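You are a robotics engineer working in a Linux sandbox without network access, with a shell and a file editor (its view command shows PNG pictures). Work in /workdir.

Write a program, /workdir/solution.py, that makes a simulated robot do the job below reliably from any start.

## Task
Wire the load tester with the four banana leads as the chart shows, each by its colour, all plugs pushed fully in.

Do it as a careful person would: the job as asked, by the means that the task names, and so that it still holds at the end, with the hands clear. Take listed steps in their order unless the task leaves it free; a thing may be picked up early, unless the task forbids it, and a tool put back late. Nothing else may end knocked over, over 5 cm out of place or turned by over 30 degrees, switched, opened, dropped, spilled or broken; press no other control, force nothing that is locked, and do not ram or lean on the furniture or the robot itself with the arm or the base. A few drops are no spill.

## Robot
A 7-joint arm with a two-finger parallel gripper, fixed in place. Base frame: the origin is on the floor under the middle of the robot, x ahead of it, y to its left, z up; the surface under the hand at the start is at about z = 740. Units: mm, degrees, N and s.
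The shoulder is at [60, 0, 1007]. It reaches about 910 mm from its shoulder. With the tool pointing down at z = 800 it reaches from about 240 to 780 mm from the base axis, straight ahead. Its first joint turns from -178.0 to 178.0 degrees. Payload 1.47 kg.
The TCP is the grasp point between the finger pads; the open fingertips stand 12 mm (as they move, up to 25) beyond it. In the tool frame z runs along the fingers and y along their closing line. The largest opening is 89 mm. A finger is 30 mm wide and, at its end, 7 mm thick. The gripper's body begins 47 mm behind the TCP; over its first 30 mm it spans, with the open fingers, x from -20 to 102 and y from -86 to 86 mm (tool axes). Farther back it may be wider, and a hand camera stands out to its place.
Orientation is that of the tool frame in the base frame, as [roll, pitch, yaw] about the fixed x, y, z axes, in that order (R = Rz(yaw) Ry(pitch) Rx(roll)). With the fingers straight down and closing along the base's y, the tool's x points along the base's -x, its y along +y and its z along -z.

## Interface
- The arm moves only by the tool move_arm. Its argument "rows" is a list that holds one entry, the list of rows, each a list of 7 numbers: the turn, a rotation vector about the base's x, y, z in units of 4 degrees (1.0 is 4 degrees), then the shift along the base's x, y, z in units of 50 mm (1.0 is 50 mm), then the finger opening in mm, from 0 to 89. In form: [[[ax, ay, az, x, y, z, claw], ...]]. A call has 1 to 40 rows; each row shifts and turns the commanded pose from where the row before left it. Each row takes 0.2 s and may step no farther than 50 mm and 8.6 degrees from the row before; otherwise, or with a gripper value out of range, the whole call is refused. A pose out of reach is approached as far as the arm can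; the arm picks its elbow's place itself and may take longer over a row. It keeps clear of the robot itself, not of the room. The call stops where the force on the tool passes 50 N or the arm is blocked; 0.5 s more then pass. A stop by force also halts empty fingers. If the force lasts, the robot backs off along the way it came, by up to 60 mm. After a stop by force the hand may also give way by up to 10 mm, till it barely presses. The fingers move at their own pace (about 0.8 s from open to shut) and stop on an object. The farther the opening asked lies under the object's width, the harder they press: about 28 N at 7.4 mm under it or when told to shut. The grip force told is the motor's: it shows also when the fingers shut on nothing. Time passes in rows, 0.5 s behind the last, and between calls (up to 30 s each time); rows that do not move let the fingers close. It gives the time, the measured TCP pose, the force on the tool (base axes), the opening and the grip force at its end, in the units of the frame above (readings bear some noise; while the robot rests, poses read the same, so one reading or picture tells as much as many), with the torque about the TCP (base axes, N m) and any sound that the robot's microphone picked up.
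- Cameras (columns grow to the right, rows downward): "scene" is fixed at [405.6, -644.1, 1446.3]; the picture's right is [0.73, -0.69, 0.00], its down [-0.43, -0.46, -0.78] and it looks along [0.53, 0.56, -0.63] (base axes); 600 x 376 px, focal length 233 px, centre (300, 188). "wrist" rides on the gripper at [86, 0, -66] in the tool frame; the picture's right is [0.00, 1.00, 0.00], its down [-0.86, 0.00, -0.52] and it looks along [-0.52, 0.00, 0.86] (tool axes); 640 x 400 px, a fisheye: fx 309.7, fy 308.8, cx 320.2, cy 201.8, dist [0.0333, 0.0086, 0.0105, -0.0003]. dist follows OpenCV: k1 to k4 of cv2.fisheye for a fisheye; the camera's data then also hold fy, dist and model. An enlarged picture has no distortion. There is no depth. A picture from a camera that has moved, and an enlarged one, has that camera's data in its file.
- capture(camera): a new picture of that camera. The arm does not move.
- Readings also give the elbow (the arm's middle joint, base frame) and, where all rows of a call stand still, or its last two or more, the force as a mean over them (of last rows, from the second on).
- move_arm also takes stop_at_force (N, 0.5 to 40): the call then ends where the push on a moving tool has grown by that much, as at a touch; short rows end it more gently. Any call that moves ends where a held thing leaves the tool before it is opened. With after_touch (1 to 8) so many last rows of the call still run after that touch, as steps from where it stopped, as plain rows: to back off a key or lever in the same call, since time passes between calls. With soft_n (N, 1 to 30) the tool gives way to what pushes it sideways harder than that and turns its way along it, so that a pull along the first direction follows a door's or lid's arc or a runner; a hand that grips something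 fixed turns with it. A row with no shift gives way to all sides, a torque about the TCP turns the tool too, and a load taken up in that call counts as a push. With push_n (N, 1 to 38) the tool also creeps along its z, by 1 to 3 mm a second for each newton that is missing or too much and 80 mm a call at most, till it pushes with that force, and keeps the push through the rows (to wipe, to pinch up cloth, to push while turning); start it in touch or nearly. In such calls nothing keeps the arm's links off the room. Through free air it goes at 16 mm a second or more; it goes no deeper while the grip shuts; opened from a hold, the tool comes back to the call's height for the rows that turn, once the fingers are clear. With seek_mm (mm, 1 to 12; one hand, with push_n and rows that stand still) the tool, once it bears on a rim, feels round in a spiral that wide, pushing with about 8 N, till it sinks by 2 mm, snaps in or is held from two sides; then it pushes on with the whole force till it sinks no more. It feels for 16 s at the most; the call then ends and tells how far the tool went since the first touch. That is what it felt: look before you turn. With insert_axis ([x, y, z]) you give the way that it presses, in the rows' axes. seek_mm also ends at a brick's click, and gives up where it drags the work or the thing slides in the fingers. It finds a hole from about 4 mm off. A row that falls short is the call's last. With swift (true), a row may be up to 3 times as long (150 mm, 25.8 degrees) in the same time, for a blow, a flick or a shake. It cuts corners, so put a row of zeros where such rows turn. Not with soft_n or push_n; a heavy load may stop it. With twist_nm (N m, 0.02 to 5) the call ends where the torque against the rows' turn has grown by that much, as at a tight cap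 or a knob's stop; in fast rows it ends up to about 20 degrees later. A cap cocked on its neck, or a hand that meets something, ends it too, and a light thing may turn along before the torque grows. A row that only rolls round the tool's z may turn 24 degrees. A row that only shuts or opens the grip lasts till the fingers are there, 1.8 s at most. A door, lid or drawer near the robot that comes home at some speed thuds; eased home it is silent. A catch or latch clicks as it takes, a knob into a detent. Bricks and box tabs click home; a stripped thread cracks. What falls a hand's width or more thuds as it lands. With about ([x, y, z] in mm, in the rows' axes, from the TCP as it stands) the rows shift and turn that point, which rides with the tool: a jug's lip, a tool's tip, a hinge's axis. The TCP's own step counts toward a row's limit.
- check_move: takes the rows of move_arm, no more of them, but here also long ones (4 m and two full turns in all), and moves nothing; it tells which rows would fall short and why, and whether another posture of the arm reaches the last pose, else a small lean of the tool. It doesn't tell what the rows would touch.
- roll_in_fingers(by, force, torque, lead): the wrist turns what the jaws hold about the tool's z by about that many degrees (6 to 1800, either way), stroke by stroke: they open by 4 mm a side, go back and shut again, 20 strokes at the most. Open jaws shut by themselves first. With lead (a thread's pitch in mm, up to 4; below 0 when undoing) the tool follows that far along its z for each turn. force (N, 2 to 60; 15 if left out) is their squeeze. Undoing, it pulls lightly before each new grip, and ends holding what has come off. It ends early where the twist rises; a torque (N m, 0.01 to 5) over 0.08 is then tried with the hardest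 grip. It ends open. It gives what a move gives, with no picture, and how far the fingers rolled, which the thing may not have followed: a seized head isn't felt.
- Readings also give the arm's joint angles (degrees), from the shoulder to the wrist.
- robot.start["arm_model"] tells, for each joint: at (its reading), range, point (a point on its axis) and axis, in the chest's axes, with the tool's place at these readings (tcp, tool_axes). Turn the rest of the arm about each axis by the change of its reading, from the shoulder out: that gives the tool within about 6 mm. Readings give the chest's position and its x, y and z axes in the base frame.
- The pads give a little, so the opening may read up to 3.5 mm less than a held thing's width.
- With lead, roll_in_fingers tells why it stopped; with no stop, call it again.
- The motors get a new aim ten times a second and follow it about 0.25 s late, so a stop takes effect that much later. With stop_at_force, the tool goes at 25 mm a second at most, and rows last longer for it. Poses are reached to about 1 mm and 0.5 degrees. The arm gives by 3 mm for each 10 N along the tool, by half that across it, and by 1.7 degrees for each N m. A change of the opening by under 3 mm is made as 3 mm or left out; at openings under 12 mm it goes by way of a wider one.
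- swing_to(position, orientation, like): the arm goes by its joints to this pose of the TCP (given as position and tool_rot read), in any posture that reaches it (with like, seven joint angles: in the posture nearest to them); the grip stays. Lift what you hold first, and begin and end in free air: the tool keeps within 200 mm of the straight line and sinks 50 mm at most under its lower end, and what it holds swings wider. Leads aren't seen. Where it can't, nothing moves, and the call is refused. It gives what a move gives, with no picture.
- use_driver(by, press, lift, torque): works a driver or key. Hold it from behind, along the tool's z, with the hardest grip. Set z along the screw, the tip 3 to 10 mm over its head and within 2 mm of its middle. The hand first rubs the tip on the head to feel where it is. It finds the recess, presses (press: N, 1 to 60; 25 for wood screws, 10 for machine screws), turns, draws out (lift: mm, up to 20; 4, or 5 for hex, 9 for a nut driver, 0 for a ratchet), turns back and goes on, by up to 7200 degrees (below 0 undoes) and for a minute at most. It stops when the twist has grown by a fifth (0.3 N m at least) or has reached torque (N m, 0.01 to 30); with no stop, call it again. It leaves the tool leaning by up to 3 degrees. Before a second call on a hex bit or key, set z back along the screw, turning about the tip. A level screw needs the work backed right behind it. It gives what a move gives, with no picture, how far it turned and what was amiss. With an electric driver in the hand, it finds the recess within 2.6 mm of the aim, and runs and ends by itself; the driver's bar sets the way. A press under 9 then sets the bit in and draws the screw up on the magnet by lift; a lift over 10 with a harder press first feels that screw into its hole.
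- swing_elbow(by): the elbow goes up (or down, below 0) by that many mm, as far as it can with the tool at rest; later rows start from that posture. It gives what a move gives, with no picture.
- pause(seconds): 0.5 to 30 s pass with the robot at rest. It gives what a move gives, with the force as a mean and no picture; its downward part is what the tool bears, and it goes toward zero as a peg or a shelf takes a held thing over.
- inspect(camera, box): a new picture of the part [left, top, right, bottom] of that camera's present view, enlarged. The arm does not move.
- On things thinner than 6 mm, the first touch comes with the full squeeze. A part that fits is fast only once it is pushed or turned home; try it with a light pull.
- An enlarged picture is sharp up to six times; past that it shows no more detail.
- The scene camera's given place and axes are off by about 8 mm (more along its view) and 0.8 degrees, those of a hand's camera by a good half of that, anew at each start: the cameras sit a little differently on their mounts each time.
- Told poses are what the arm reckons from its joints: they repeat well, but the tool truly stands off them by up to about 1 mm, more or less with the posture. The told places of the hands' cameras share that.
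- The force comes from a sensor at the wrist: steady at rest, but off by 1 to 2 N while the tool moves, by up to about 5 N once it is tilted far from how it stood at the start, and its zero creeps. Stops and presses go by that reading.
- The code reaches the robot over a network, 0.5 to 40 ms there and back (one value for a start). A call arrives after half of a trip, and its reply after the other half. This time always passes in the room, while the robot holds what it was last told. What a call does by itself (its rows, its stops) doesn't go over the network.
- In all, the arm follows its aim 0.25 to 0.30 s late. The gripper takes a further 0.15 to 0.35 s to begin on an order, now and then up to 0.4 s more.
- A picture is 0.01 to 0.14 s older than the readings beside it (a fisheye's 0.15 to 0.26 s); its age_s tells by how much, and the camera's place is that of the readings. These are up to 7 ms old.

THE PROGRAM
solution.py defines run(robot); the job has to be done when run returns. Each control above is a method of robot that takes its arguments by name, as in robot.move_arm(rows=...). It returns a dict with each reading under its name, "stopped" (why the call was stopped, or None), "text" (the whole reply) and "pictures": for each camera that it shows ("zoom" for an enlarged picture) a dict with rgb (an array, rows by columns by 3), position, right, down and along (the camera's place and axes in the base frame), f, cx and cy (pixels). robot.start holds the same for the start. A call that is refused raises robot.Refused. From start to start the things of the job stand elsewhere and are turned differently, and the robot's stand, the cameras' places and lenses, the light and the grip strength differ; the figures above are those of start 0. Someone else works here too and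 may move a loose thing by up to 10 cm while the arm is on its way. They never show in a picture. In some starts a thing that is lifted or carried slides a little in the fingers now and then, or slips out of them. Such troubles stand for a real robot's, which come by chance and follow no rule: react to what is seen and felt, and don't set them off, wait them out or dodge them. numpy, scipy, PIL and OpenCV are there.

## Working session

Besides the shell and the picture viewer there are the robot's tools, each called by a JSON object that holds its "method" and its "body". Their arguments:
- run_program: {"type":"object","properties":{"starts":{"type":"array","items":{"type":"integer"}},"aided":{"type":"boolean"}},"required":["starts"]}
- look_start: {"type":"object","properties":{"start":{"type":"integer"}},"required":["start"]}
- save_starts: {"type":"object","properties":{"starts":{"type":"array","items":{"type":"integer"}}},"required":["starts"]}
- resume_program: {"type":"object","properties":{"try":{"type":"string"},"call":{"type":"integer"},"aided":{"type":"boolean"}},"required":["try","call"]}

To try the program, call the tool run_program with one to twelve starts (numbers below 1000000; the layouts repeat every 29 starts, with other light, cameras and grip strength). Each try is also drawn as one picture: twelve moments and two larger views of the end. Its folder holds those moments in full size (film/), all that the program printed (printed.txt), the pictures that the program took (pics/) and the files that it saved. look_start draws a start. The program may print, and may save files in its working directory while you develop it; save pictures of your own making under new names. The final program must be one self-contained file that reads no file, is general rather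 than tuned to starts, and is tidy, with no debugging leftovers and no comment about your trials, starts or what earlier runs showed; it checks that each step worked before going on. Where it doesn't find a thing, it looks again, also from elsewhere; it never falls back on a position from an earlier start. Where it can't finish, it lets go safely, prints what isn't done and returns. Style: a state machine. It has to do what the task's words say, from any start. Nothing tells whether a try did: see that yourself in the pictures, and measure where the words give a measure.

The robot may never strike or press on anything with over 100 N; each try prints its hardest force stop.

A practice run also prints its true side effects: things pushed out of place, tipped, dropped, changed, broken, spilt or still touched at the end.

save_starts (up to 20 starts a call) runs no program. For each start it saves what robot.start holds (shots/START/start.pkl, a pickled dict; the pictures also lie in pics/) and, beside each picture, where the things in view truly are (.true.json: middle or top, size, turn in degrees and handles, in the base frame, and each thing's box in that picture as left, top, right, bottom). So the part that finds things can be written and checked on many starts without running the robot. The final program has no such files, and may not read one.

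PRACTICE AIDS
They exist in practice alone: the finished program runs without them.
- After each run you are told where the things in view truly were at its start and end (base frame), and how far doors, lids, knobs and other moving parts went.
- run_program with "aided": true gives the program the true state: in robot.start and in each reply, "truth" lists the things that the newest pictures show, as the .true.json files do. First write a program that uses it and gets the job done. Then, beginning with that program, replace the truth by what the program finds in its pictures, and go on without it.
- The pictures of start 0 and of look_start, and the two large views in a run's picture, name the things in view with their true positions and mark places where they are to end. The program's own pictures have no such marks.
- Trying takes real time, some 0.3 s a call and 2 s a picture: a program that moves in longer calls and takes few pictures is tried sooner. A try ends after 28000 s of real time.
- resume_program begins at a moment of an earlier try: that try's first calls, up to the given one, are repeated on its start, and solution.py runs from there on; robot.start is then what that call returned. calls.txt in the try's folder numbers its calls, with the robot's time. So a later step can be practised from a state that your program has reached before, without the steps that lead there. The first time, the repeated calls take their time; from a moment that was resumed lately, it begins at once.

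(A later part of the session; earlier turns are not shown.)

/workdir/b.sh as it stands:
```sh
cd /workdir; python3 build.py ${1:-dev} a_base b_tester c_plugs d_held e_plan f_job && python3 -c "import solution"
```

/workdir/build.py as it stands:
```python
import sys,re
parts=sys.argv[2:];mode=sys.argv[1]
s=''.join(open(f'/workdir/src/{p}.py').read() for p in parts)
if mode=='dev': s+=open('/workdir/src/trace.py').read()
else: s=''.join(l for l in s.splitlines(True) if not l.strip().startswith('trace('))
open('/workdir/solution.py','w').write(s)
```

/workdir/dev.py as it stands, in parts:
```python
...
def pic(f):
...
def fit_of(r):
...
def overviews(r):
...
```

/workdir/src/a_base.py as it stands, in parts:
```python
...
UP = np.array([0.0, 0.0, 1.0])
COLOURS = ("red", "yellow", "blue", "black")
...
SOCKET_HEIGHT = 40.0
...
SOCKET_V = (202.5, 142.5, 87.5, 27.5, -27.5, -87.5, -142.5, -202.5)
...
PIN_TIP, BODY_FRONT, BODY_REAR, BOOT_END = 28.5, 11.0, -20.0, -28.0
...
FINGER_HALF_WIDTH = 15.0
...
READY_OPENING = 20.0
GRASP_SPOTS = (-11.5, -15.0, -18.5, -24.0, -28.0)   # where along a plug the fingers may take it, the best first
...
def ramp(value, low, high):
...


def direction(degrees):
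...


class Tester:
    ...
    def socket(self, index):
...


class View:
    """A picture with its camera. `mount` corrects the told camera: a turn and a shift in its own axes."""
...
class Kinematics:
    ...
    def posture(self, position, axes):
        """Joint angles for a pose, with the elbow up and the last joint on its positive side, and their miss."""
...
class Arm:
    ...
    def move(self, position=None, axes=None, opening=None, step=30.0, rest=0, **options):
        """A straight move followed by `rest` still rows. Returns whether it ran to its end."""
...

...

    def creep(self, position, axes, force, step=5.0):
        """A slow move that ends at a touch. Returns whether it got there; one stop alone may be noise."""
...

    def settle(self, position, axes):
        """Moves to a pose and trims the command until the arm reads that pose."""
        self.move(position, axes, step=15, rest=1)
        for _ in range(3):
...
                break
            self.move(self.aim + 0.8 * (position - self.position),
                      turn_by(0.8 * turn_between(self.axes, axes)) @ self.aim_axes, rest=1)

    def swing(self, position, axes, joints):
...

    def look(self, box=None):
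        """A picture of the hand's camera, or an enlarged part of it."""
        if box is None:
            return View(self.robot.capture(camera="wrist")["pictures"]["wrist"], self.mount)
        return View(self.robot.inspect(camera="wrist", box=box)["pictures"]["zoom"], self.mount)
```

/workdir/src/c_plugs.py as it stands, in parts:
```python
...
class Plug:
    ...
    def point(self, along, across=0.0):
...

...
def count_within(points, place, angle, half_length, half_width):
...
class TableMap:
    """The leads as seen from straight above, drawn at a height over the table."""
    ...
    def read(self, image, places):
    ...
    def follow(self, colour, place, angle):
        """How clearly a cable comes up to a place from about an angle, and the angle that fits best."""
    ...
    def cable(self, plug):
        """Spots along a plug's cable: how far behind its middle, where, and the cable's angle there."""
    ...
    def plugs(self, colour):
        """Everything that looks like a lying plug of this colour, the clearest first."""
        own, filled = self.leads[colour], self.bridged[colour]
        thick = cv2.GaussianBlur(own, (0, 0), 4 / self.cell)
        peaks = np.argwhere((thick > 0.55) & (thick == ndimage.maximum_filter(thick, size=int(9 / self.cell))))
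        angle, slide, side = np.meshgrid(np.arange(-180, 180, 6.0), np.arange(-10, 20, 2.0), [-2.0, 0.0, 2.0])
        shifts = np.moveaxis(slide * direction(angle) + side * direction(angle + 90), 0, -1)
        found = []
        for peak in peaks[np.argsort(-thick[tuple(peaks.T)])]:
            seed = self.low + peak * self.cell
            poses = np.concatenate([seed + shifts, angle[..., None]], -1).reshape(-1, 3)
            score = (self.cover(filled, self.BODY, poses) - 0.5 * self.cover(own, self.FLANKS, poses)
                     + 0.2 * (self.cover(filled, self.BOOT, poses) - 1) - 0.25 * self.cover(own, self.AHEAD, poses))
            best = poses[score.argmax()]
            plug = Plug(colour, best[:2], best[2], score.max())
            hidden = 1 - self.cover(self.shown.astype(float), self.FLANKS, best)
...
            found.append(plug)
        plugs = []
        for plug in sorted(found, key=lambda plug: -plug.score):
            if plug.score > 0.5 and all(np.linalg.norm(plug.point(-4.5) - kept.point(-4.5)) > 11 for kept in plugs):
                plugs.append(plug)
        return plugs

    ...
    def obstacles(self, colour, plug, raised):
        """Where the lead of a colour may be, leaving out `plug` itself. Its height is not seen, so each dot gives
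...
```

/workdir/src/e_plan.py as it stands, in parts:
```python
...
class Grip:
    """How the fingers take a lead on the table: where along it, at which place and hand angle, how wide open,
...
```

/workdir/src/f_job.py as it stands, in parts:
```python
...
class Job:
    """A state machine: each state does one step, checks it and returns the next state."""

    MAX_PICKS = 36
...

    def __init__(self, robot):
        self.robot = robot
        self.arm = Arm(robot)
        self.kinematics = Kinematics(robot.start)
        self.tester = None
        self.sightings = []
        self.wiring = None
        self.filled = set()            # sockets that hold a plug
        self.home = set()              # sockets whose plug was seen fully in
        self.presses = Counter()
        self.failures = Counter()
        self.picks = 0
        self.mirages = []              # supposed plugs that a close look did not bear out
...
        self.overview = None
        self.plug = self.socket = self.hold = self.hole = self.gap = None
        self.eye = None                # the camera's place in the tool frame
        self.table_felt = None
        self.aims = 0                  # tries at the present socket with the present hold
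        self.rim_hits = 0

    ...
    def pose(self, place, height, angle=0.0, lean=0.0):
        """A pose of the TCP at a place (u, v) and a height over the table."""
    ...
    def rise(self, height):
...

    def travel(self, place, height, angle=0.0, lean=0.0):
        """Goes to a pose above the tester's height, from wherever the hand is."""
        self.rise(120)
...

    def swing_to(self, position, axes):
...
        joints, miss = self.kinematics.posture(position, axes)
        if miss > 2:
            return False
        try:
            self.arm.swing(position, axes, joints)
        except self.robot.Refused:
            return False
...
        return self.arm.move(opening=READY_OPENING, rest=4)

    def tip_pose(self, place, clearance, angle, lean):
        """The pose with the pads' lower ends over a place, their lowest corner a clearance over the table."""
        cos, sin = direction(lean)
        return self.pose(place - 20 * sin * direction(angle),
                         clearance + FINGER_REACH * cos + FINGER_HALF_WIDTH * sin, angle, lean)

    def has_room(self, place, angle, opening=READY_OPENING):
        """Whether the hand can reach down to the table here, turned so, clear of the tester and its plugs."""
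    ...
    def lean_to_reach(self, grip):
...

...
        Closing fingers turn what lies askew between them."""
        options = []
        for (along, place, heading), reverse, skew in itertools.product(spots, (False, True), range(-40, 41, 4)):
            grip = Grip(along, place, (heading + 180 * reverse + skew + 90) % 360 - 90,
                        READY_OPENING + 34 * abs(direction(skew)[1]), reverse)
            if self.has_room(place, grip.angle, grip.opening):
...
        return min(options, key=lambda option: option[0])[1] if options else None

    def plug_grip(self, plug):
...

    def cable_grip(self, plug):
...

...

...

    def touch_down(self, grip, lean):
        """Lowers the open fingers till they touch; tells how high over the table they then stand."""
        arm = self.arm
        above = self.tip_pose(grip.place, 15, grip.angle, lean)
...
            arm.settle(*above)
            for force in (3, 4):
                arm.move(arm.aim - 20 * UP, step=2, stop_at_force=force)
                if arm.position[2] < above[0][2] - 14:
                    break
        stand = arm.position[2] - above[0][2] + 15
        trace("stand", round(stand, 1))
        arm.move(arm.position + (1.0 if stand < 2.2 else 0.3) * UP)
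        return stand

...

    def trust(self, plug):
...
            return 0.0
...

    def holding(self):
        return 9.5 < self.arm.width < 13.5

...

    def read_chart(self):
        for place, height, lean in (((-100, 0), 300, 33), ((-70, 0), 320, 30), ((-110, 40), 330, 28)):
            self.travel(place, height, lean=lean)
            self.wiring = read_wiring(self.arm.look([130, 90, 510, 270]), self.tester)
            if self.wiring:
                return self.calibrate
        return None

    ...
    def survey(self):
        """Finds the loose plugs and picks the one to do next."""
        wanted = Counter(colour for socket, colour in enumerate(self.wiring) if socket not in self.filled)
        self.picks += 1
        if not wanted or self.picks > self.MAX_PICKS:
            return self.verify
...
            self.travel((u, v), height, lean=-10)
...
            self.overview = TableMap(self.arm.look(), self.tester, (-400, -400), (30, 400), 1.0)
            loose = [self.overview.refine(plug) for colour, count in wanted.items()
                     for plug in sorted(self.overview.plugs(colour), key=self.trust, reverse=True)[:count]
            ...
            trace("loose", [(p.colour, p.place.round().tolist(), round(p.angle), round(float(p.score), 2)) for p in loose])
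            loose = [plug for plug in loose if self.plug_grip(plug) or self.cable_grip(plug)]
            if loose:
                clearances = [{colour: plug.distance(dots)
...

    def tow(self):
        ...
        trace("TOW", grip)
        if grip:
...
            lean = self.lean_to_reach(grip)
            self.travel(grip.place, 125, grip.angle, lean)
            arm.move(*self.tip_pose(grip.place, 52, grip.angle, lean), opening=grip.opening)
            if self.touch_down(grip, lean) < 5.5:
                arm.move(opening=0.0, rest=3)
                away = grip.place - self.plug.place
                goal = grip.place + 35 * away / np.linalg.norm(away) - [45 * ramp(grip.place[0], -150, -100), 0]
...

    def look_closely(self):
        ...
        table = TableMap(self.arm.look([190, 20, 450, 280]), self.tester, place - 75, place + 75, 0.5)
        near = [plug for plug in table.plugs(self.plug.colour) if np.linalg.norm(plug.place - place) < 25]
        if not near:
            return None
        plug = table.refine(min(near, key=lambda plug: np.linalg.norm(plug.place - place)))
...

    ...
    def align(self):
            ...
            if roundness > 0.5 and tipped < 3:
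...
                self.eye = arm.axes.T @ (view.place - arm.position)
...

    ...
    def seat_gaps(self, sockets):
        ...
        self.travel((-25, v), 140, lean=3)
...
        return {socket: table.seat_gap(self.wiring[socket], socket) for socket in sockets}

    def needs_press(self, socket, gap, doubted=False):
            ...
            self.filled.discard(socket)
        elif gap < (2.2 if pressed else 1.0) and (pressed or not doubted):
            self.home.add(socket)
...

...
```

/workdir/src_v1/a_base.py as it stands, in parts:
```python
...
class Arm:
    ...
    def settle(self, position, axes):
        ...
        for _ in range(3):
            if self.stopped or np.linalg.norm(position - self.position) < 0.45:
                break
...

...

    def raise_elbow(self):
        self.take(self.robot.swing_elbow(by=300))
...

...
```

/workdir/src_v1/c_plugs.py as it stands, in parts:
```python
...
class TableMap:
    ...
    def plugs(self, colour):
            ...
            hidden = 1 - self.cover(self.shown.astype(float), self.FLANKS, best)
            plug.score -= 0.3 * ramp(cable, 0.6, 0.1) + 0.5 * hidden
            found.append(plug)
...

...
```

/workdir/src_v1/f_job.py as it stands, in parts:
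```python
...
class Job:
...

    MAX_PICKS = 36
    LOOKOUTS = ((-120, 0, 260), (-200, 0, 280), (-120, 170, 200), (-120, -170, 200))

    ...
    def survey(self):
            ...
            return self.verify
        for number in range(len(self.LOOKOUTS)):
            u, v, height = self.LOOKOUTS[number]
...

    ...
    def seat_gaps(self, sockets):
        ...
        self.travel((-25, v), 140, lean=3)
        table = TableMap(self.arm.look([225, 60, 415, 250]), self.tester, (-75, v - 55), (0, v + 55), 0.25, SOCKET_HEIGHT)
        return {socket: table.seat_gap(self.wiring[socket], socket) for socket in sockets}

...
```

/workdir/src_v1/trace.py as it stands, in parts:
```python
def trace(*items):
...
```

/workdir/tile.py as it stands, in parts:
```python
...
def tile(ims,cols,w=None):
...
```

```bash
cd /workdir && cat > ed.py <<'E'
def sub(p,old,new):
    s=open(p).read(); assert s.count(old)==1,(p,old,s.count(old)); open(p,'w').write(s.replace(old,new))
def between(p,a,b,new):
    s=open(p).read(); assert s.count(a)==1,(p,a,s.count(a)); i=s.index(a); j=s.index(b,i); open(p,'w').write(s[:i]+new+s[j:])
A,B,C,D,E,F=['src/'+n+'.py' for n in 'a_base b_tester c_plugs d_held e_plan f_job'.split()]
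E
python3 - <<'E'
from ed import *
sub(A,'if self.stopped or np.linalg.norm(position - self.position) < 0.45:','if self.stopped or not 0.45 < np.linalg.norm(position - self.position) < 4:')
between(A,'    def raise_elbow(self):','    def look(self','')
sub(A,'''    def creep(self''','''    def arrived(self):
        """Whether the arm stands where it was told to."""
        return not self.stopped and np.linalg.norm(self.aim - self.position) < 4

    def creep(self''')
sub(A,'return any(self.move(position, axes, step=step, stop_at_force=force) for _ in range(2))','return any(self.move(position, axes, step=step, stop_at_force=force) for _ in range(2)) and self.arrived()')
sub(C,'''            cable, _ = self.follow(colour, plug.point(BOOT_END + 3), plug.angle)
''','')
sub(C,'''            plug.score -= 0.3 * ramp(cable, 0.6, 0.1) + 0.5 * hidden''','''            plug.score -= 0.3 * ramp(len(list(self.cable(plug))), 4, 0) + 0.5 * hidden''')
between(F,'    def trust(self, plug):','    def holding','''    def trust(self, plug):
        """A plug's score, less where it may be a seated plug or has misled before; 0 off the bench."""
        if plug.place[0] < -280 or abs(plug.place[1]) > 385:
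            return 0.0
        doubts = [mirage.place for mirage in self.mirages if mirage.colour == plug.colour]
        doubts += [(-20, SOCKET_V[socket]) for socket in self.filled if self.wiring[socket] == plug.colour]
        return plug.score - 0.25 * sum(np.linalg.norm(plug.place - place) < 18 for place in doubts)

''')
between(F,'    def travel(self','    def tip_pose','''    def travel(self, place, height, angle=0.0, lean=0.0):
        """Goes to a pose above the tester's height, from wherever the hand is; tells whether it got there."""
        self.rise(120)
        self.arm.move(*self.pose(place, height, angle, lean), opening=READY_OPENING, step=45, rest=2)
        return self.arm.arrived()

    def swing_to(self, position, axes):
        """Goes to a pose in the posture that leaves the joints the most play."""
        joints, miss = self.kinematics.posture(position, axes)
        if miss > 2:
            return False
        try:
            self.arm.swing(position, axes, joints)
        except self.robot.Refused:
            return False
        trace("SWING", self.arm.joints)
        return self.arm.move(opening=READY_OPENING, rest=4)

''')
s=open(F).read();i=s.rindex('    def swing_to(self');j=s.index('    def read_chart');open(F,'w').write(s[:i]+s[j:])
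between(F,'        for number in range(len(self.LOOKOUTS)):','            self.overview = ','''        for u, v, height in self.LOOKOUTS:
            self.travel((u, v), height, lean=-10)
            if abs(self.arm.joints[2]) > 35:
                self.swing_to(*self.pose((u, v), height, lean=-10))
''')
sub(F,'LOOKOUTS = ((-120, 0, 260), (-200, 0, 280), (-120, 170, 200), (-120, -170, 200))','LOOKOUTS = ((-120, 0, 260), (-70, 0, 260), (-110, 170, 220), (-110, -170, 220))')
between(F,'    def easiest_grip(self','    def touch_down','''    def easiest_grip(self, spots, effort):
        """The grip with room that is least askew and takes the least further effort; None if there is none.
        Closing fingers turn what lies askew between them."""
        options = []
        for (along, place, heading), reverse, skew in itertools.product(spots, (False, True), range(-40, 41, 4)):
            grip = Grip(along, place, (heading + 180 * reverse + skew + 90) % 360 - 90,
                        READY_OPENING + 34 * abs(direction(skew)[1]), reverse)
            if self.has_room(place, grip.angle, grip.opening):
                options.append((abs(skew) + effort(grip), grip))
        return min(options, key=lambda option: option[0])[1] if options else None

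    def plug_grip(self, plug):
        return self.easiest_grip([(along, plug.point(along), plug.angle) for along in GRASP_SPOTS],
                                 lambda grip: 36 * grip.reverse + np.interp(grip.along, [-28, -24, -18.5, -11.5],
                                                                            [40, 36, 10, 0]))

    def cable_grip(self, plug):
        """A grip on a plug's cable where no other cable lies under the fingers."""
        spots = list(self.overview.cable(plug))
        dots = np.vstack(list(self.obstacles(self.overview, plug).values()))
        for _, place, _ in spots:
            dots = dots[np.linalg.norm(dots - place, axis=1) > 8]

        def effort(grip):
            hits = count_within(dots, grip.place, grip.angle, FINGER_HALF_WIDTH + 2, grip.opening / 2 + 9)
            tried = sum(np.linalg.norm(grip.place - place) < 15 for place in self.towed)
            return 12 * np.log1p(hits) - 0.3 * grip.along + 0.1 * abs(grip.angle) + 30 * tried

        return self.easiest_grip(spots, effort)

''')
sub(F,"        self.overview = None\n","        self.towed = []                # places where a cable has been taken\n        self.overview = None\n")
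between(F,'        if grip:\n            lean = self.lean_to_reach(grip)','                arm.move(opening=0.0, rest=3)\n                away','''        if grip:
            self.towed.append(grip.place)
            lean = self.lean_to_reach(grip)
            self.travel(grip.place, 125, grip.angle, lean)
            arm.move(*self.tip_pose(grip.place, 52, grip.angle, lean), opening=grip.opening)
            if self.touch_down(grip, lean) < 5.5:
''')
sub(F,'        if arm.creep(*above, force=8):','        if np.linalg.norm((arm.position - above[0])[:2]) < 6 and arm.creep(*above, force=8):')
sub(F,"self.hole = hole if self.rim_hits else np.r_[hole[:2], 0.5 * (socket[2] + hole[2])]","self.hole = hole + (0.4, 1.0, -0.4, 0.4, 0.4)[self.rim_hits] * UP")
sub(F,'elif gap < (2.2 if pressed else 1.4)','elif gap < (2.2 if pressed else 1.0)')
sub(F,'''        table = TableMap(self.arm.look([225, 60, 415, 250]), self.tester, (-75, v - 55), (0, v + 55), 0.25, SOCKET_HEIGHT)
''','''        view = self.arm.look([225, 60, 415, 250])
        table = TableMap(view, self.tester, (-75, v - 55), (0, v + 55), 0.25, SOCKET_HEIGHT)
''')
sub(F,'''        self.rise(120)
        self.arm.move(*self.pose(place, height, angle, lean), opening=READY_OPENING, step=45, rest=2)
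        return self.arm.arrived()
''','''        self.rise(120)
        self.arm.move(*self.pose(place, height, angle, lean), opening=READY_OPENING, step=45, rest=2)
''')
sub(F,'from wherever the hand is; tells whether it got there."""','from wherever the hand is."""')
E
sh b.sh; python3 lint.py; cat > t12.py <<'E'
from dev import *
import sys,solution;solution.trace=lambda *a:None
for r in sys.argv[1:]:
    t,mount=fit_of(r);F=overviews(r)[:9];print(r)
    for f in F:
        m=TableMap(View(pic(f),mount),t,(-400,-400),(30,400),1.0)
        P=[p for c in COLOURS for p in m.plugs(c)]
        print('  ',len(P),' '.join('%s(%.0f,%.0f)%.2f'%(p.colour[:3],*p.place,p.score) for p in P if p.score<.9))
E
python3 t12.py runs/016_start5 runs/016_start8 runs/013_start0
```

```text
long lines: []
runs/016_start5
   8 bla(-86,-110)0.90 bla(-83,-58)0.88
   7 bla(-54,-65)0.88
   6 bla(-20,-72)0.71
   5 bla(-20,-71)0.79
   4 yel(-91,-126)0.67 bla(-20,-72)0.69
   5 red(-30,47)0.83 yel(-88,-126)0.69 bla(-19,-78)0.61 bla(-317,-264)0.50
   3 yel(-90,-127)0.68 bla(-20,-74)0.72
   4 yel(-89,-128)0.69 blu(-19,-96)0.51 bla(-18,-79)0.71 bla(-317,-265)0.51
   1 bla(-20,-75)0.73
runs/016_start8
   8 bla(-61,-110)0.86
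   9 blu(-146,126)0.80 bla(-61,-112)0.73 bla(-317,-270)0.60 bla(-284,-294)0.51
   8 bla(-140,379)0.57 bla(-285,-293)0.53
   6 yel(-19,-224)0.51 bla(-63,-109)0.82
   6 yel(-18,-225)0.53 bla(-283,-294)0.54
   4 bla(-317,-267)0.52
   3 blu(-141,116)0.69 bla(-286,-294)0.55
   6 yel(-19,-224)0.55 blu(-73,-111)0.69 blu(-19,-97)0.53 bla(-58,-114)0.80 bla(-288,-292)0.55 bla(-316,-269)0.53
runs/013_start0
   10 bla(-317,-267)0.60 bla(-278,-296)0.51
   8 bla(-319,-267)0.55
   7 bla(-280,-296)0.51
   6 bla(-279,-295)0.53
   6 bla(-317,-264)0.52 bla(-277,-297)0.52
   5 bla(-317,-266)0.60 bla(-280,-296)0.53
   3 bla(-49,-71)0.81 bla(-318,-266)0.57
   4 blu(-18,-158)0.51 bla(-50,-71)0.89 bla(-318,-266)0.57 bla(-283,-295)0.54
   3 blu(-19,-159)0.51 bla(-51,-72)0.85 bla(-281,-292)0.56
```

```bash
cd /workdir && python3 - <<'E'
from ed import *
sub(F,'''            loose = [plug for plug in loose if self.plug_grip(plug) or self.cable_grip(plug)]
''','''            loose = [plug for plug in loose if self.plug_grip(plug) or self.cable_grip(plug)]
''')
sub(F,'''        spots = list(self.overview.cable(plug))
''','''        spots = list(self.overview.cable(plug)) if self.trust(plug) > 0.6 else []
''')
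sub(F,'''        near = [plug for plug in table.plugs(self.plug.colour) if np.linalg.norm(plug.place - place) < 25]
''','''        near = [plug for plug in table.plugs(self.plug.colour)
                if np.linalg.norm(plug.place - place) < 25 and plug.score > 0.58]
''')
E
sh b.sh; python3 lint.py
```

```text
long lines: []
```

{"method": "run_program", "body": {"starts": [5,9,10,17]}}

```text
start 5: the program ran to its end; ended at 968 s after 716 calls; force stops 2, the hardest at 79 N; side effects: none; picture: runs/017_start5/film.png
truly, at the start (base frame, mm): blue banana lead middle [346.0, -23.0, 744.0]; blue banana plug middle [465.0, 37.0, 746.0], turned 111.0 degrees; blue banana plug middle [462.0, -18.0, 746.0], turned 103.0 degrees; red banana lead middle [377.0, -67.0, 743.0]; red banana plug middle [503.0, -76.0, 746.0], turned 73.0 degrees; red banana plug middle [485.0, -124.0, 746.0], turned 83.0 degrees; black banana lead middle [357.0, -241.0, 743.0]; black banana plug middle [480.0, -220.0, 746.0], turned 88.0 degrees; black banana plug middle [478.0, -272.0, 746.0], turned 88.0 degrees; yellow banana lead middle [343.0, -363.0, 743.0]; yellow banana plug middle [457.0, -312.0, 746.0], turned 102.0 degrees; yellow banana plug middle [468.0, -363.0, 746.0], turned 102.0 degrees; red scrap tray middle [383.0, -550.0, 755.0], turned -90.0 degrees; orange relay middle [398.0, -685.0, 831.0], turned 90.0 degrees
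truly, at the end (base frame, mm): blue banana lead middle [439.0, -272.0, 760.0]; blue banana plug middle [554.0, -304.0, 780.0], turned 90.0 degrees; blue banana plug middle [554.0, -250.0, 780.0], turned 90.0 degrees; red banana lead middle [437.0, -44.0, 756.0]; red banana plug middle [554.0, -19.0, 780.0], turned 90.0 degrees; red banana plug middle [554.0, -74.0, 780.0], turned 90.0 degrees; black banana lead middle [490.0, -105.0, 749.0]; black banana plug middle [536.0, -204.0, 746.0], turned 15.0 degrees; black banana plug middle [554.0, -189.0, 780.0], turned 90.0 degrees; yellow banana lead middle [451.0, -234.0, 764.0]; yellow banana plug middle [554.0, -134.0, 780.0], turned 90.0 degrees; yellow banana plug middle [554.0, -365.0, 780.0], turned 90.0 degrees; wiring chart middle [744.0, -181.0, 873.0], turned -90.0 degrees
Not done: the black plug for socket 1 from the left is not plugged in.

start 9: the program ran to its end; ended at 558 s after 435 calls; force stops 0; side effects: none; picture: runs/017_start9/film.png
truly, at the start (base frame, mm): blue banana lead middle [322.0, 201.0, 741.0]; blue banana plug middle [386.0, 308.0, 746.0], turned 138.0 degrees; blue banana plug middle [428.0, 269.0, 746.0], turned 134.0 degrees; red banana lead middle [427.0, 236.0, 744.0]; red banana plug middle [482.0, 341.0, 746.0], turned 136.0 degrees; red banana plug middle [533.0, 314.0, 746.0], turned 135.0 degrees; black banana lead middle [515.0, 154.0, 743.0]; black banana plug middle [576.0, 263.0, 746.0], turned 139.0 degrees; black banana plug middle [615.0, 229.0, 746.0], turned 139.0 degrees; yellow banana lead middle [576.0, 88.0, 743.0]; yellow banana plug middle [673.0, 167.0, 746.0], turned 117.0 degrees; yellow banana plug middle [696.0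, 121.0, 746.0], turned 117.0 degrees; brass thumb nut middle [186.0, 433.0, 752.0], turned 135.0 degrees; orange terminal plug middle [240.0, 516.0, 759.0], turned 135.0 degrees; brass thumb nut middle [144.0, 476.0, 752.0], turned 135.0 degrees; blue capacitor middle [281.0, 557.0, 772.0], turned 135.0 degrees
truly, at the end (base frame, mm): blue banana lead middle [594.0, 221.0, 773.0]; blue banana plug middle [674.0, 251.0, 780.0], turned 135.0 degrees; blue banana plug middle [713.0, 212.0, 780.0], turned -46.0 degrees; red banana lead middle [495.0, 337.0, 772.0]; red banana plug middle [512.0, 413.0, 780.0], turned 136.0 degrees; red banana plug middle [550.0, 374.0, 780.0], turned -45.0 degrees; black banana lead middle [503.0, 310.0, 765.0]; black banana plug middle [632.0, 293.0, 780.0], turned 135.0 degrees; black banana plug middle [469.0, 455.0, 780.0], turned 136.0 degrees; yellow banana lead middle [587.0, 206.0, 763.0]; yellow banana plug middle [593.0, 332.0, 780.0], turned 135.0 degrees; yellow banana plug middle [755.0, 169.0, 780.0], turned 134.0 degrees; wiring chart middle [749.0, 447.0, 873.0], turned -46.0 degrees
All eight plugs are fully in.

start 10: the program ran to its end; ended at 760 s after 602 calls; force stops 0; side effects: none; picture: runs/017_start10/film.png
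truly, at the start (base frame, mm): blue banana lead middle [299.0, 340.0, 743.0]; blue banana plug middle [396.0, 419.0, 746.0], turned 117.0 degrees; blue banana plug middle [419.0, 372.0, 746.0], turned 117.0 degrees; red banana lead middle [355.0, 272.0, 743.0]; red banana plug middle [467.0, 327.0, 746.0], turned 104.0 degrees; red banana plug middle [480.0, 277.0, 746.0], turned 104.0 degrees; black banana lead middle [486.0, 145.0, 745.0]; black banana plug middle [539.0, 239.0, 746.0], turned 134.0 degrees; black banana plug middle [565.0, 252.0, 746.0], turned 147.0 degrees; yellow banana lead middle [505.0, 117.0, 743.0]; yellow banana plug middle [613.0, 188.0, 746.0], turned 108.0 degrees; yellow banana plug middle [625.0, 130.0, 746.0], turned 115.0 degrees; brass thumb nut middle [151.0, 469.0, 752.0], turned 135.0 degrees; brass thumb nut middle [108.0, 511.0, 752.0], turned 135.0 degrees; orange terminal plug middle [205.0, 552.0, 759.0], turned 135.0 degrees; blue capacitor middle [246.0, 593.0, 772.0], turned 135.0 degrees
truly, at the end (base frame, mm): blue banana lead middle [591.0, 172.0, 768.0]; blue banana plug middle [639.0, 286.0, 780.0], turned 135.0 degrees; blue banana plug middle [678.0, 247.0, 780.0], turned -48.0 degrees; red banana lead middle [407.0, 348.0, 759.0]; red banana plug middle [476.0, 449.0, 780.0], turned 135.0 degrees; red banana plug middle [515.0, 410.0, 780.0], turned 135.0 degrees; black banana lead middle [464.0, 345.0, 767.0]; black banana plug middle [596.0, 328.0, 780.0], turned 135.0 degrees; black banana plug middle [434.0, 491.0, 780.0], turned 136.0 degrees; yellow banana lead middle [551.0, 249.0, 765.0]; yellow banana plug middle [557.0, 367.0, 780.0], turned 135.0 degrees; yellow banana plug middle [720.0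, 205.0, 780.0], turned 134.0 degrees; wiring chart middle [700.0, 504.0, 873.0], turned -45.0 degrees
All eight plugs are fully in.

start 17: the program ran to its end; ended at 805 s after 608 calls; force stops 3, the hardest at 67 N; side effects: none; picture: runs/017_start17/film.png
truly, at the start (base frame, mm): blue banana lead middle [378.0, -97.0, 743.0]; blue banana plug middle [501.0, -75.0, 746.0], turned 88.0 degrees; blue banana plug middle [499.0, -127.0, 746.0], turned 88.0 degrees; red banana lead middle [384.0, -258.0, 743.0]; red banana plug middle [497.0, -199.0, 746.0], turned 106.0 degrees; red banana plug middle [507.0, -250.0, 746.0], turned 105.0 degrees; black banana lead middle [333.0, -368.0, 744.0]; black banana plug middle [443.0, -327.0, 746.0], turned -65.0 degrees; black banana plug middle [456.0, -375.0, 747.0], turned -98.0 degrees; yellow banana lead middle [372.0, -480.0, 743.0]; yellow banana plug middle [470.0, -403.0, 746.0], turned 116.0 degrees; yellow banana plug middle [493.0, -450.0, 746.0], turned 116.0 degrees; blue capacitor middle [493.0, 145.0, 772.0], turned 90.0 degrees; orange terminal plug middle [435.0, 145.0, 759.0], turned 90.0 degrees; blue capacitor middle [553.0, 145.0, 772.0], turned 90.0 degrees; brass thumb nut middle [338.0, 125.0, 752.0], turned 90.0 degrees
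truly, at the end (base frame, mm): blue banana lead middle [449.0, -341.0, 764.0]; blue banana plug middle [554.0, -349.0, 780.0], turned 90.0 degrees; blue banana plug middle [554.0, -404.0, 780.0], turned 89.0 degrees; red banana lead middle [530.0, -78.0, 750.0]; red banana plug middle [510.0, -182.0, 746.0], turned -19.0 degrees; red banana plug middle [554.0, -174.0, 780.0], turned 90.0 degrees; black banana lead middle [457.0, -183.0, 769.0]; black banana plug middle [554.0, -289.0, 780.0], turned -90.0 degrees; black banana plug middle [553.0, -59.0, 780.0], turned -90.0 degrees; yellow banana lead middle [458.0, -361.0, 765.0]; yellow banana plug middle [554.0, -234.0, 780.0], turned 90.0 degrees; yellow banana plug middle [554.0, -464.0, 780.0], turned 90.0 degrees; wiring chart middle [743.0, -243.0, 873.0], turned -90.0 degrees
Not done: the red plug for socket 2 from the left is not plugged in.
```

```bash
cd /workdir && python3 sm.py runs/017_*
```

```text
--- 017_start10
bla(-86,-59)12° sw(0,0) s11.4 FAILED black 20.0 
yel(-129,-189)-20° s-0.4 h[-1.4 0.5 -0]0.92 f1.1 snap >7 home 17.1 21 
yel(-77,-119)15° s-0.3 h[-0.9 0.1 3]0.86 f1.2 snap >3 home 16.9 24 
blu(-88,177)-18° o27 s-0.7 h[-1.0 0.4 1]0.87 f0.8 snap >5 home 17.1 20 
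blu(-92,120)49° s-0.1 h[-0.3 0.1 -2]0.84 f1.8 snap >6 home 17.2 22 
red(-102,62)-31° o27 s-0.5 h[-0.0 0.2 2]0.93 f1.3 snap >1 home 17.1 21 
red(-128,12)-44° o32 s-0.9 h[1.0 0.1 1]0.86 f0.8 snap >2 home 16.8 22 
bla(-113,-50)-2° sw(24,11) s8.5 FAILED black 20.0 
bla(-114,-50)-2° sw(37,27) s8.7 FAILED black 20.0 
TOW Grip(along= (-85.0), place= ([-199.3559711 , -49.81974072]), angle= (4.823041837144473), opening= (20.0),  s-0.3 TOW width 2.3 [-234. -50.] FAILED black 2.3 
bla(-146,-47)-2° sw(48,6) s-0.2 h[1.0 0.4 9]0.91 h[0.1 -0.0 -0]0.79 f2.5 snap >4 home 16.9 19 
bla(-57,-78)11° sw(21,16) s-0.2 h[-1.3 0.5 0]0.87 f1.0 snap >0 home 17.0 20 PRESS width 7.6 >0 short 17.1 36 PRESS width 7.6 >1 short 16.8 37 PRESS width 7.6 >3 short 16.9 36 PRESS width 7.6 >2 short 17.2 34 PRESS width 8.1 >5 short 17.2 37 PRESS width 8.5 >7 short 17.1 34 
seats 0:1.25/0.75 1:0.75/1.75 0:1.5/1.25 0:2.0/1.0 1:0.75/1.5 1:1.0/0.75 0:2.0/0.75 1:0.75/1.75 2:1.25/0.5 3:0.5/1.75 3:1.0/1.0 0:1.5/0.75 1:0.5/1.25 2:1.75/0.5 3:1.0/2.25 2:0.75/0.5 0:1.25/0.75 1:0.25/1.75 2:1.75/0.5 3:1.0/1.75 4:1.0/0.5 5:0.5/1.5 5:1.75/1.5 0:1.5/0.25 1:0.25/1.5 2:1.5/0.5 3:0.75/2.0 4:1.25/0.5 5:0.75/2.0 6:1.25/0.0 7:0.5/1.5 7:1.0/0.75 0:1.25/0.75 1:0.25/1.75 2:1.75/0.5 3:0.75/1.75 4:1.0/0.25 5:0.5/1.75 6:1.0/0.0 7:0.25/1.5
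--- 017_start17
bla(-121,-65)26° s0.1 h[-1.2 0.3 0]0.82 f0.9 snap >4 home 16.8 22 
red(-56,12)15° s0.2 h[-1.2 0.3 0]0.75 f1.2 snap >2 home 17.3 21 
blu(-62,186)-2° s-0.3 h[-0.9 0.1 1]0.85 f0.7 snap >5 home 17.1 20 
bla(-87,-107)-84° o38 sw(-3,-2) s-1.1 h[3.3 0.1 1]0.88 f2.8 snap >0 home 16.9 22 
yel(-71,-187)26° s-0.2 h[-1.0 0.4 0]0.9 f0.8 snap >7 home 17.3 21 
yel(-83,-133)17° s-0.4 h[-0.7 0.3 1]0.85 f1.9 snap >3 home 16.8 21 
blu(-58,143)58° sw(-3,-12) s-0.3 h[-0.8 0.2 -1]0.88 f0.8 snap >6 home 17.4 20 
red(-24,72)-3° 
TOW Grip(along= (-125.0), place= ([-137.64108478, 18.6981411 ]), angle= (47.081633183806986), opening= (20.0), s-0.1 TOW width 3.1 [-180. 2.] FAILED red 3.1 
red(-24,72)-3° 
TOW Grip(along= (-45.0), place= ([-84.88667583, 72.33543458]), angle= (9.330676615621343), opening= (20.0), re s-0.1 TOW width 3.1 [-165. 72.] FAILED red 3.1 
TOW Grip(along= (-45.0), place= ([-69.72212563, 80.60913396]), angle= (5.8272897577278115), opening= (20.0), r s-0.2 TOW width 3.7 [-150. 77.] FAILED red 3.7 STOP{in row 4: the force on the tool passed its limit a} STOP{in row 4: the force on the tool passed its limit a} 
TOW Grip(along= (-105.0), place= ([-132.5100091 , 75.40729694]), angle= (16.100804477359475), opening= (20.0), s21.0 FAILED red 19.7 
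TOW Grip(along= (-155.0), place= ([-177.79521458, 62.58833612]), angle= (13.96107350378233), opening= (20.0),  s21.2 FAILED red 19.7 
TOW Grip(along= (-155.0), place= ([-177.84796058, 113.86540174]), angle= (4.804247539960926), opening= (20.0), s21.3 FAILED red 19.7 
TOW Grip(along= (-145.0), place= ([-167.91370954, 64.42629778]), angle= (14.263599222319442), opening= (20.0), s21.2 FAILED red 19.7 
TOW Grip(along= (-35.0), place= ([-61.47267776, 91.27339583]), angle= (-4.435739692140686), opening= (20.0), r s21.2 FAILED red 19.7 
TOW Grip(along= (-95.0), place= ([-119.25599558, 106.96857938]), angle= (-19.414752971392403), opening= (20.0) s20.9 FAILED red 19.7 
TOW Grip(along= (-75.0), place= ([-101.46078204, 83.02644976]), angle= (13.275495480763254), opening= (20.0),  s2.1 TOW width 2.7 [-180. 83.] FAILED red 2.7 
TOW Grip(along= (-125.0), place= ([-149.01796489, 75.45340891]), angle= (14.485426877935623), opening= (20.0), s10.3 FAILED red 20.1 
TOW Grip(along= (-55.0), place= ([-83.20231805, 89.29893108]), angle= (8.874731660106136), opening= (20.0), re s6.1 FAILED red 20.1 
TOW Grip(along= (-35.0), place= ([-62.42636958, 91.72751306]), angle= (-2.427275405271473), opening= (20.0), r s-0.2 TOW width 6.8 [-142. 100.] FAILED red 6.8 STOP{in row 4: the force on the tool passed its limit a} FAILED red 20.1 
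red(-20,77)-21° 
TOW Grip(along= (-155.0), place= ([-183.76191623, 92.25085707]), angle= (-6.500461889724903), opening= (20.0), s-0.3 TOW width 2.7 [-219. 94.] FAILED red 2.7 
TOW Grip(along= (-155.0), place= ([-183.79037855, 86.61887531]), angle= (-1.3759933055806357), opening= (20.0) s-0.2 TOW width 2.7 [-219. 88.] FAILED red 2.7 
red(-46,86)169° 
TOW Grip(along= (-155.0), place= ([-178.37002829, 134.23910413]), angle= (-0.8955305628876715), opening= (20.0 s-0.1 TOW width 2.0 [-211. 146.] FAILED red 2.0 
red(-58,88)-26° sw(15,-25) s8.6 FAILED red 19.7 
red(-51,80)-70° @-18.5 o42 sw(-6,-10) s11.2 FAILED red 41.1 
seats 0:0.5/0.0 2:0.75/-0.25 3:0.0/0.5 4:1.25/0.0 5:-0.25/1.25 6:0.75/0.0 7:0.0/1.0
--- 017_start5
bla(-86,-110)-2° s-0.0 h[-1.5 0.3 -0]0.89 f0.8 snap >4 home 17.0 20 
yel(-96,-200)12° s0.2 h[-2.0 0.9 -0]0.93 f-0.6 snap >7 home 17.3 23 
blu(-101,145)12° s0.1 h[-0.7 0.4 -1]0.91 f1.1 snap >5 home 17.0 19 
blu(-151,162)58° s0.1 h[-1.4 0.6 -0]0.92 f-0.0 snap >6 home 17.1 21 
TOW Grip(along= (-55.0), place= ([-69.20829947, -43.86831832]), angle= (-29.895334996700996), opening= (20.0), s4.3 TOW width 0.0 [-144. -26.] FAILED black 0.0 
red(-36,91)22° s0.1 h[-1.8 0.9 0]0.91 f1.2 snap >1 home 17.3 21 
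TOW Grip(along= (-145.0), place= ([-152.15193397, -19.11399548]), angle= (-13.479512469121744), opening= (20.0 s-0.0 TOW width 2.0 [-184. -6.] FAILED black 2.0 
bla(-46,-52)-34° @-18.5 o32 sw(7,-22) s6.6 FAILED black 31.6 
red(-24,52)6° s-0.0 h[-1.0 0.5 0]0.79 f1.8 snap >2 home 17.1 22 
yel(-87,-127)22° sw(33,14) s0.1 h[-0.7 0.4 0]0.87 f0.5 snap >3 home 17.0 20 
TOW Grip(along= (-155.0), place= ([-143.78223727, 53.18488244]), angle= (-23.779149100905528), opening= (27.06 s-0.2 TOW width 2.7 [-174. 78.] FAILED black 2.7 
bla(-46,-31)-57° @-18.5 o34 sw(3,-40) s12.6 FAILED black 33.7 
TOW Grip(along= (-105.0), place= ([-92.36421276, 49.30546213]), angle= (124.62007089635097), opening= (20.0),  s-0.0 TOW width 2.0 [-156. 79.] FAILED black 2.0 
TOW Grip(along= (-45.0), place= ([-57.20411447, -3.32806411]), angle= (-30.83412865047643), opening= (22.37172 s-0.3 TOW width 3.6 [-131. 17.] FAILED black 3.6 STOP{in row 3: the force on the tool passed its limit a} 
TOW Grip(along= (-65.0), place= ([-77.31724096, 2.80906907]), angle= (-33.32877557016127), opening= (29.371670 s23.6 FAILED black 29.6 
TOW Grip(along= (-155.0), place= ([-165.58427967, 28.17042998]), angle= (-21.976724061785234), opening= (20.0) s-0.1 TOW width 2.4 [-196. 45.] FAILED black 2.4 
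bla(-42,-37)-46° @-24.0 o27 sw(-4,-7) s13.5 FAILED black 26.9 
bla(-40,-39)-52° @-28.0 o32 sw(-25,6) s2.8 FAILED black 0.0 PRESS width 8.0 >3 short 18.1 36 
TOW Grip(along= (-155.0), place= ([-72.96385187, 105.74888564]), angle= (108.22579698303144), opening= (22.371 s3.8 TOW width 3.2 [-128. 139.] FAILED black 2.7 
TOW Grip(along= (-45.0), place= ([ -27.84401034, -297.98232929]), angle= (-2.5429512319537935), opening= (24.7 s-0.1 TOW width 0.0 [-108. -280.] FAILED black 0.0 FAILED black 20.1 
TOW Grip(along= (-45.0), place= ([ -26.82309665, -298.51686526]), angle= (-1.2340117027544295), opening= (24.7 s0.1 TOW width 0.0 [-107. -280.] FAILED black 0.0 
TOW Grip(along= (-65.0), place= ([ -48.22787017, -298.22149291]), angle= (-0.7564926303726054), opening= (20.0 s-0.0 TOW width 0.0 [-128. -280.] FAILED black 0.0 PRESS width 8.3 >7 short 17.4 35 
seats 1:0.0/-0.25 2:0.5/-0.5 3:1.25/2.25 3:0.5/0.75 1:-1.0/-1.0 2:1.25/0.0 3:0.25/1.25 4:0.75/0.0 5:0.25/1.0 6:1.25/0.25 7:0.5/1.5 7:1.75/1.75 1:-0.5/-0.5 2:1.25/0.25 3:0.0/1.0 4:0.75/0.0 5:0.0/1.25 6:1.0/0.0 7:0.75/1.5
--- 017_start9
bla(-70,-8)4° s0.1 h[-1.6 0.5 0]0.82 f0.6 snap >4 home 17.0 20 
yel(-84,-195)-18° s0.2 h[-1.8 0.9 0]0.87 f1.8 snap >7 home 17.3 22 
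yel(-53,-136)-0° s0.3 h[-2.0 0.2 0]0.77 f0.9 snap >3 home 17.1 20 
blu(-174,157)3° s-0.0 h[-1.0 0.5 -0]0.87 f1.0 snap >5 home 17.1 20 
red(-82,115)1° s0.3 h[-1.6 0.2 0]0.88 f0.1 snap >1 home 17.0 22 
blu(-172,112)77° s0.2 h[-1.2 0.6 -0]0.78 f1.3 snap >6 home 17.1 22 
red(-164,-110)155° sw(14,2) s1.0 h[7.7 0.5 -8]0.81 h[2.4 0.2 -3]0.76 h[-0.0 0.2 -0]0.78 f10.6 h[2.2 -0.4 -1]0.85 f2.2 snap >2 home 17.0 21 
bla(-49,-67)9° sw(11,6) s0.5 h[-1.7 0.3 0]0.76 f-0.1 snap >0 home 17.3 22 PRESS width 7.6 >0 short 17.4 36 PRESS width 8.4 >1 short 17.7 35 
seats 0:1.5/0.5 1:1.0/1.5 0:1.0/1.0 0:2.0/1.5 1:1.25/2.0 1:0.75/0.75 0:1.75/0.75 1:0.75/1.5 2:1.0/0.0 3:-0.25/1.0 4:0.0/-0.75 5:-0.75/0.25 6:-0.75/-1.75 7:-1.5/-0.75
```

```bash
cd /workdir && cat > seq.py <<'E'
from dev import *
import sys
r=sys.argv[1];t,mount=fit_of(r);F=overviews(r);print(len(F))
v0,v1=map(int,sys.argv[2].split(','));ims=[]
for k in map(int,sys.argv[3:]):
    m=TableMap(View(pic(F[k]),mount),t,(-290,v0),(40,v1),1.0)
    im=(255*(np.clip(m.rgb[::-1,::-1,::-1],0,255)/255)**.8).astype(np.uint8).copy()
    cv2.putText(im,str(k),(5,320),0,.6,(255,255,255),1);ims.append(im)
cv2.imwrite('v/x.png',tile(ims,max(1,1400//(v1-v0))))
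E
python3 seq.py runs/017_start17 -80,260 0 1 2 3 4 7 8 9 10 11 19 20; for s in 17 5; do grep -B3 -A1 "passed its limit" runs/017_start$s/log.txt | cut -c1-190 | head -6; done
```

```text
31
   move [ 421.4 -185.4  775.6] err [-1.4  0.9 -2. ] [ 0.3  0.4 -0.5] F [ 0.87 -0.86  0.14] w 19.0 J [-19.1  22.  134.2]  
== survey
   move [ 420.  -184.5  860.3] err [ 1.8  1.2 -3. ] [ 0.2  0.  -0.2] F [10.2 -3.3 -6.2] w 20.1 J [-21.5  36.6 144.5]  
   move [ 445.1 -261.7 1000.3] err [   0.4   58.3 -101.5] [ 1.4 -8.1  4. ] F [  9.7   1.9 -11.6] w 19.0 J [-20.3  53.8 148.1] stopped in row 4: the force on the tool passed its limit at 67 N
loose []
   move [ 495.1 -261.5 1000.3] err [-18.3  46.2 -71.3] [ 2.1 -2.7  2.2] F [  4.6   0.8 -10.9] w 18.7 J [-20.1  66.8 149.5] stopped in row 4: the force on the tool passed its limit at 64 N (t
   move [ 438.2 -146.8  773.7] err [-0.7  0.6 -1.1] [ 0.5  0.3 -0.1] F [ 0.36 -0.73 -0.27] w 19.6 J [109.8  32.5 151.9]  
== survey
   move [ 437.5 -146.2  860. ] err [ 5.   1.5 -2.9] [-0.3 -0.2 -0.4] F [ 18.1  -4.  -14.8] w 20.1 J [ 80.8  45.5 160.1]  
   move [ 444.9 -161.8 1000. ] err [  10.9   16.6 -117.8] [ -4.7 -13.4 -23. ] F [ 16.6  -3.7 -19.6] w 19.6 J [ 79.6  50.7 156.9] stopped in row 3: the force on the tool passed its limit at 6
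SWING [-96.6 -26.5  76.2 136.7  32.7  47.6 157.8]
```

View /workdir/v/x.png

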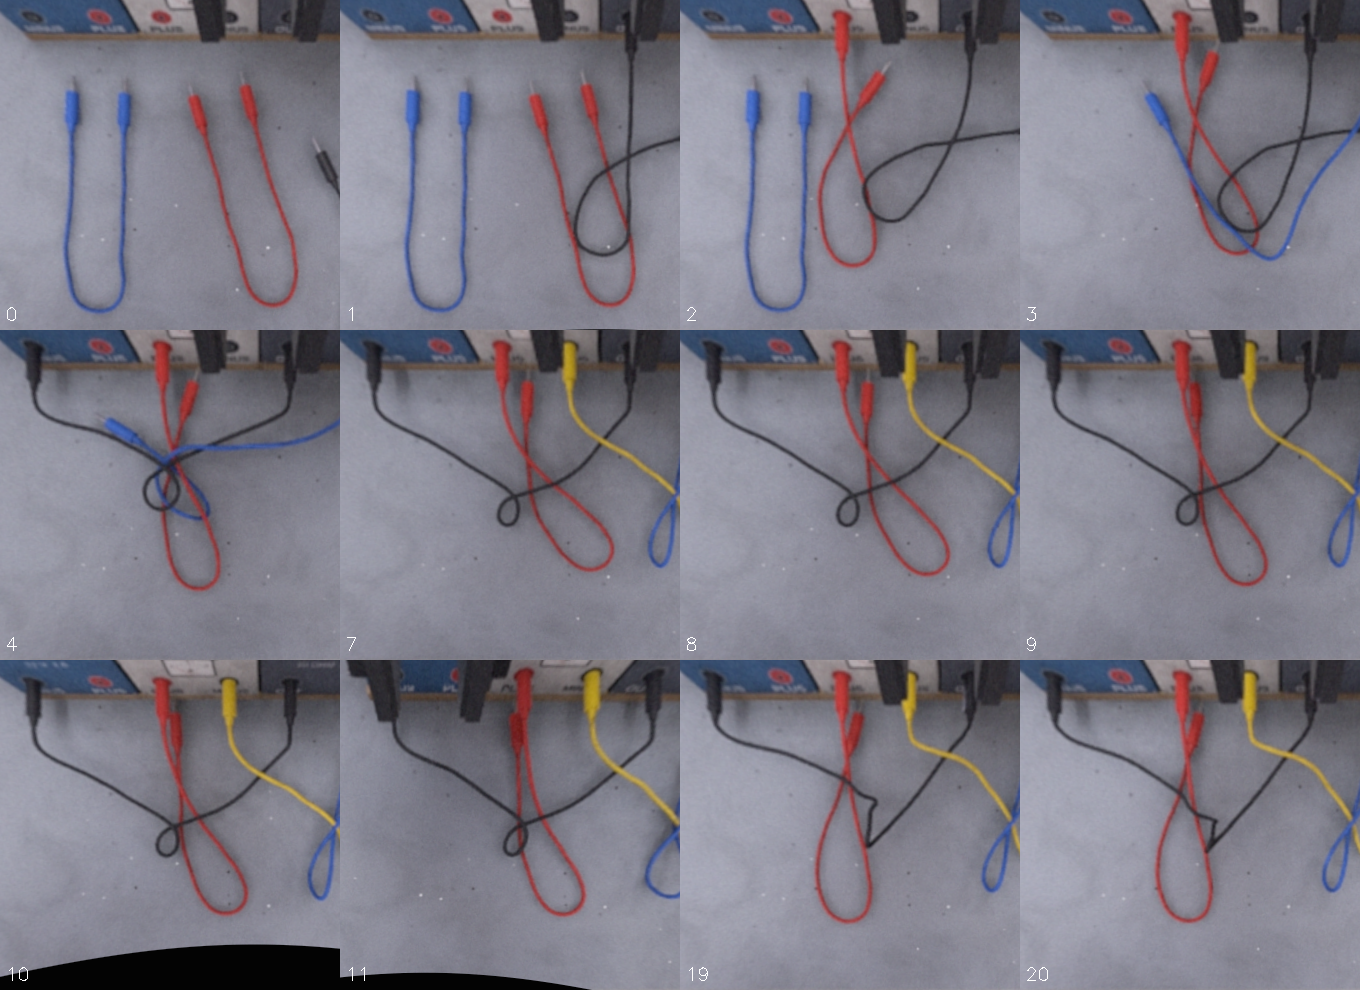

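```bash
cd /workdir && python3 - <<'E'
from dev import *
ims=[]
F=overviews('runs/017_start17');W=sorted(glob.glob('runs/017_start17/pics/*wrist.png'));i=W.index(F[9])
ims+=[cv2.imread(f) for f in W[i+1:i+3]]
W=sorted(glob.glob('runs/017_start5/pics/*wrist.png'));print([w[-13:-10] for w in W[15:]])
ims+=[cv2.imread(f) for f in W[18:20]]
ims=[(255*(i/255.)**.65).astype(np.uint8)[100:] for i in ims]
cv2.imwrite('v/x.png',tile(ims,2))
E
for s in 17 5; do grep -A1 "^TOW width" runs/017_start$s/log.txt | grep -v "^--" | head -8| cut -c1-150; done
```

```text
['368', '418', '435', '449', '465', '467', '471', '487', '498', '516', '531', '553', '555', '559', '563', '595', '597', '601', '619', '621', '625', '629', '645', '647', '651', '655', '660', '662', '667', '671', '683', '685', '689', '693', '706', '708', '712', '716', '755', '757', '761', '765']
TOW width 3.1 [-180.    2.]
   move [ 384.2 -260.8  773.9] err [35.  14.3 -3.8] [-0.1 -0.4  0.3] F [2.5 1.6 0.8] w 3.1 J [-19.5  29.9  80. ] stopped in row 5: the force on the to
TOW width 3.1 [-165.   72.]
   move [ 398.3 -190.3  773.9] err [78.9  1.9 -4.1] [-0.3 -0.2  0.1] F [3.  0.9 0.4] w 3.1 J [-14.6  25.1 132.8] stopped in row 4: the force on the to
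TOW width 3.7 [-150.   77.]
   move [ 413.6 -184.9  773.9] err [13.9  0.3 -0.5] [ 0.2 -0.7  0. ] F [ 1.5 -1.8 -0.1] w 3.7 J [-18.3  21.9 133.2] stopped in row 17: the force on th
TOW width 2.7 [-180.   83.]
   move [ 383.  -179.5  773.9] err [59.5  4.6 -3. ] [ 0.3 -0.1  0.7] F [1.6 2.7 0.9] w 2.7 J [  4.7  22.6 134.1] stopped in row 6: the force on the to
TOW width 0.0 [-144.  -26.]
   move [ 419.1 -187.3  773.6] err [-0.8  0.2 -0.3] [ 0.   0.8 -0.1] F [ 0.   0.1 -0.3] w 0.0 J [-49.6  23.2 165.2]  
TOW width 2.0 [-184.   -6.]
   move [ 378.8 -167.3  773.6] err [-0.3 -0.3 -0.1] [0.2 0.4 0.1] F [ 0.1  0.1 -0.1] w 2.0 J [-27.6  18.8 160.2]  
TOW width 2.7 [-174.   78.]
   move [389.  -83.3 773.6] err [-0.1 -0.2 -0.2] [-0.1  0.   0.1] F [-0.1 -0.1 -0.2] w 2.7 J [ 90.7  24.  157.9]  
TOW width 2.0 [-156.   79.]
   move [409.6 -84.4 773.6] err [-0.8  0.5 -0.3] [ 0.3  0.3 -0.3] F [-0.1 -0.6 -0.1] w 2.0 J [ 0.7 31.3 35. ]  
```

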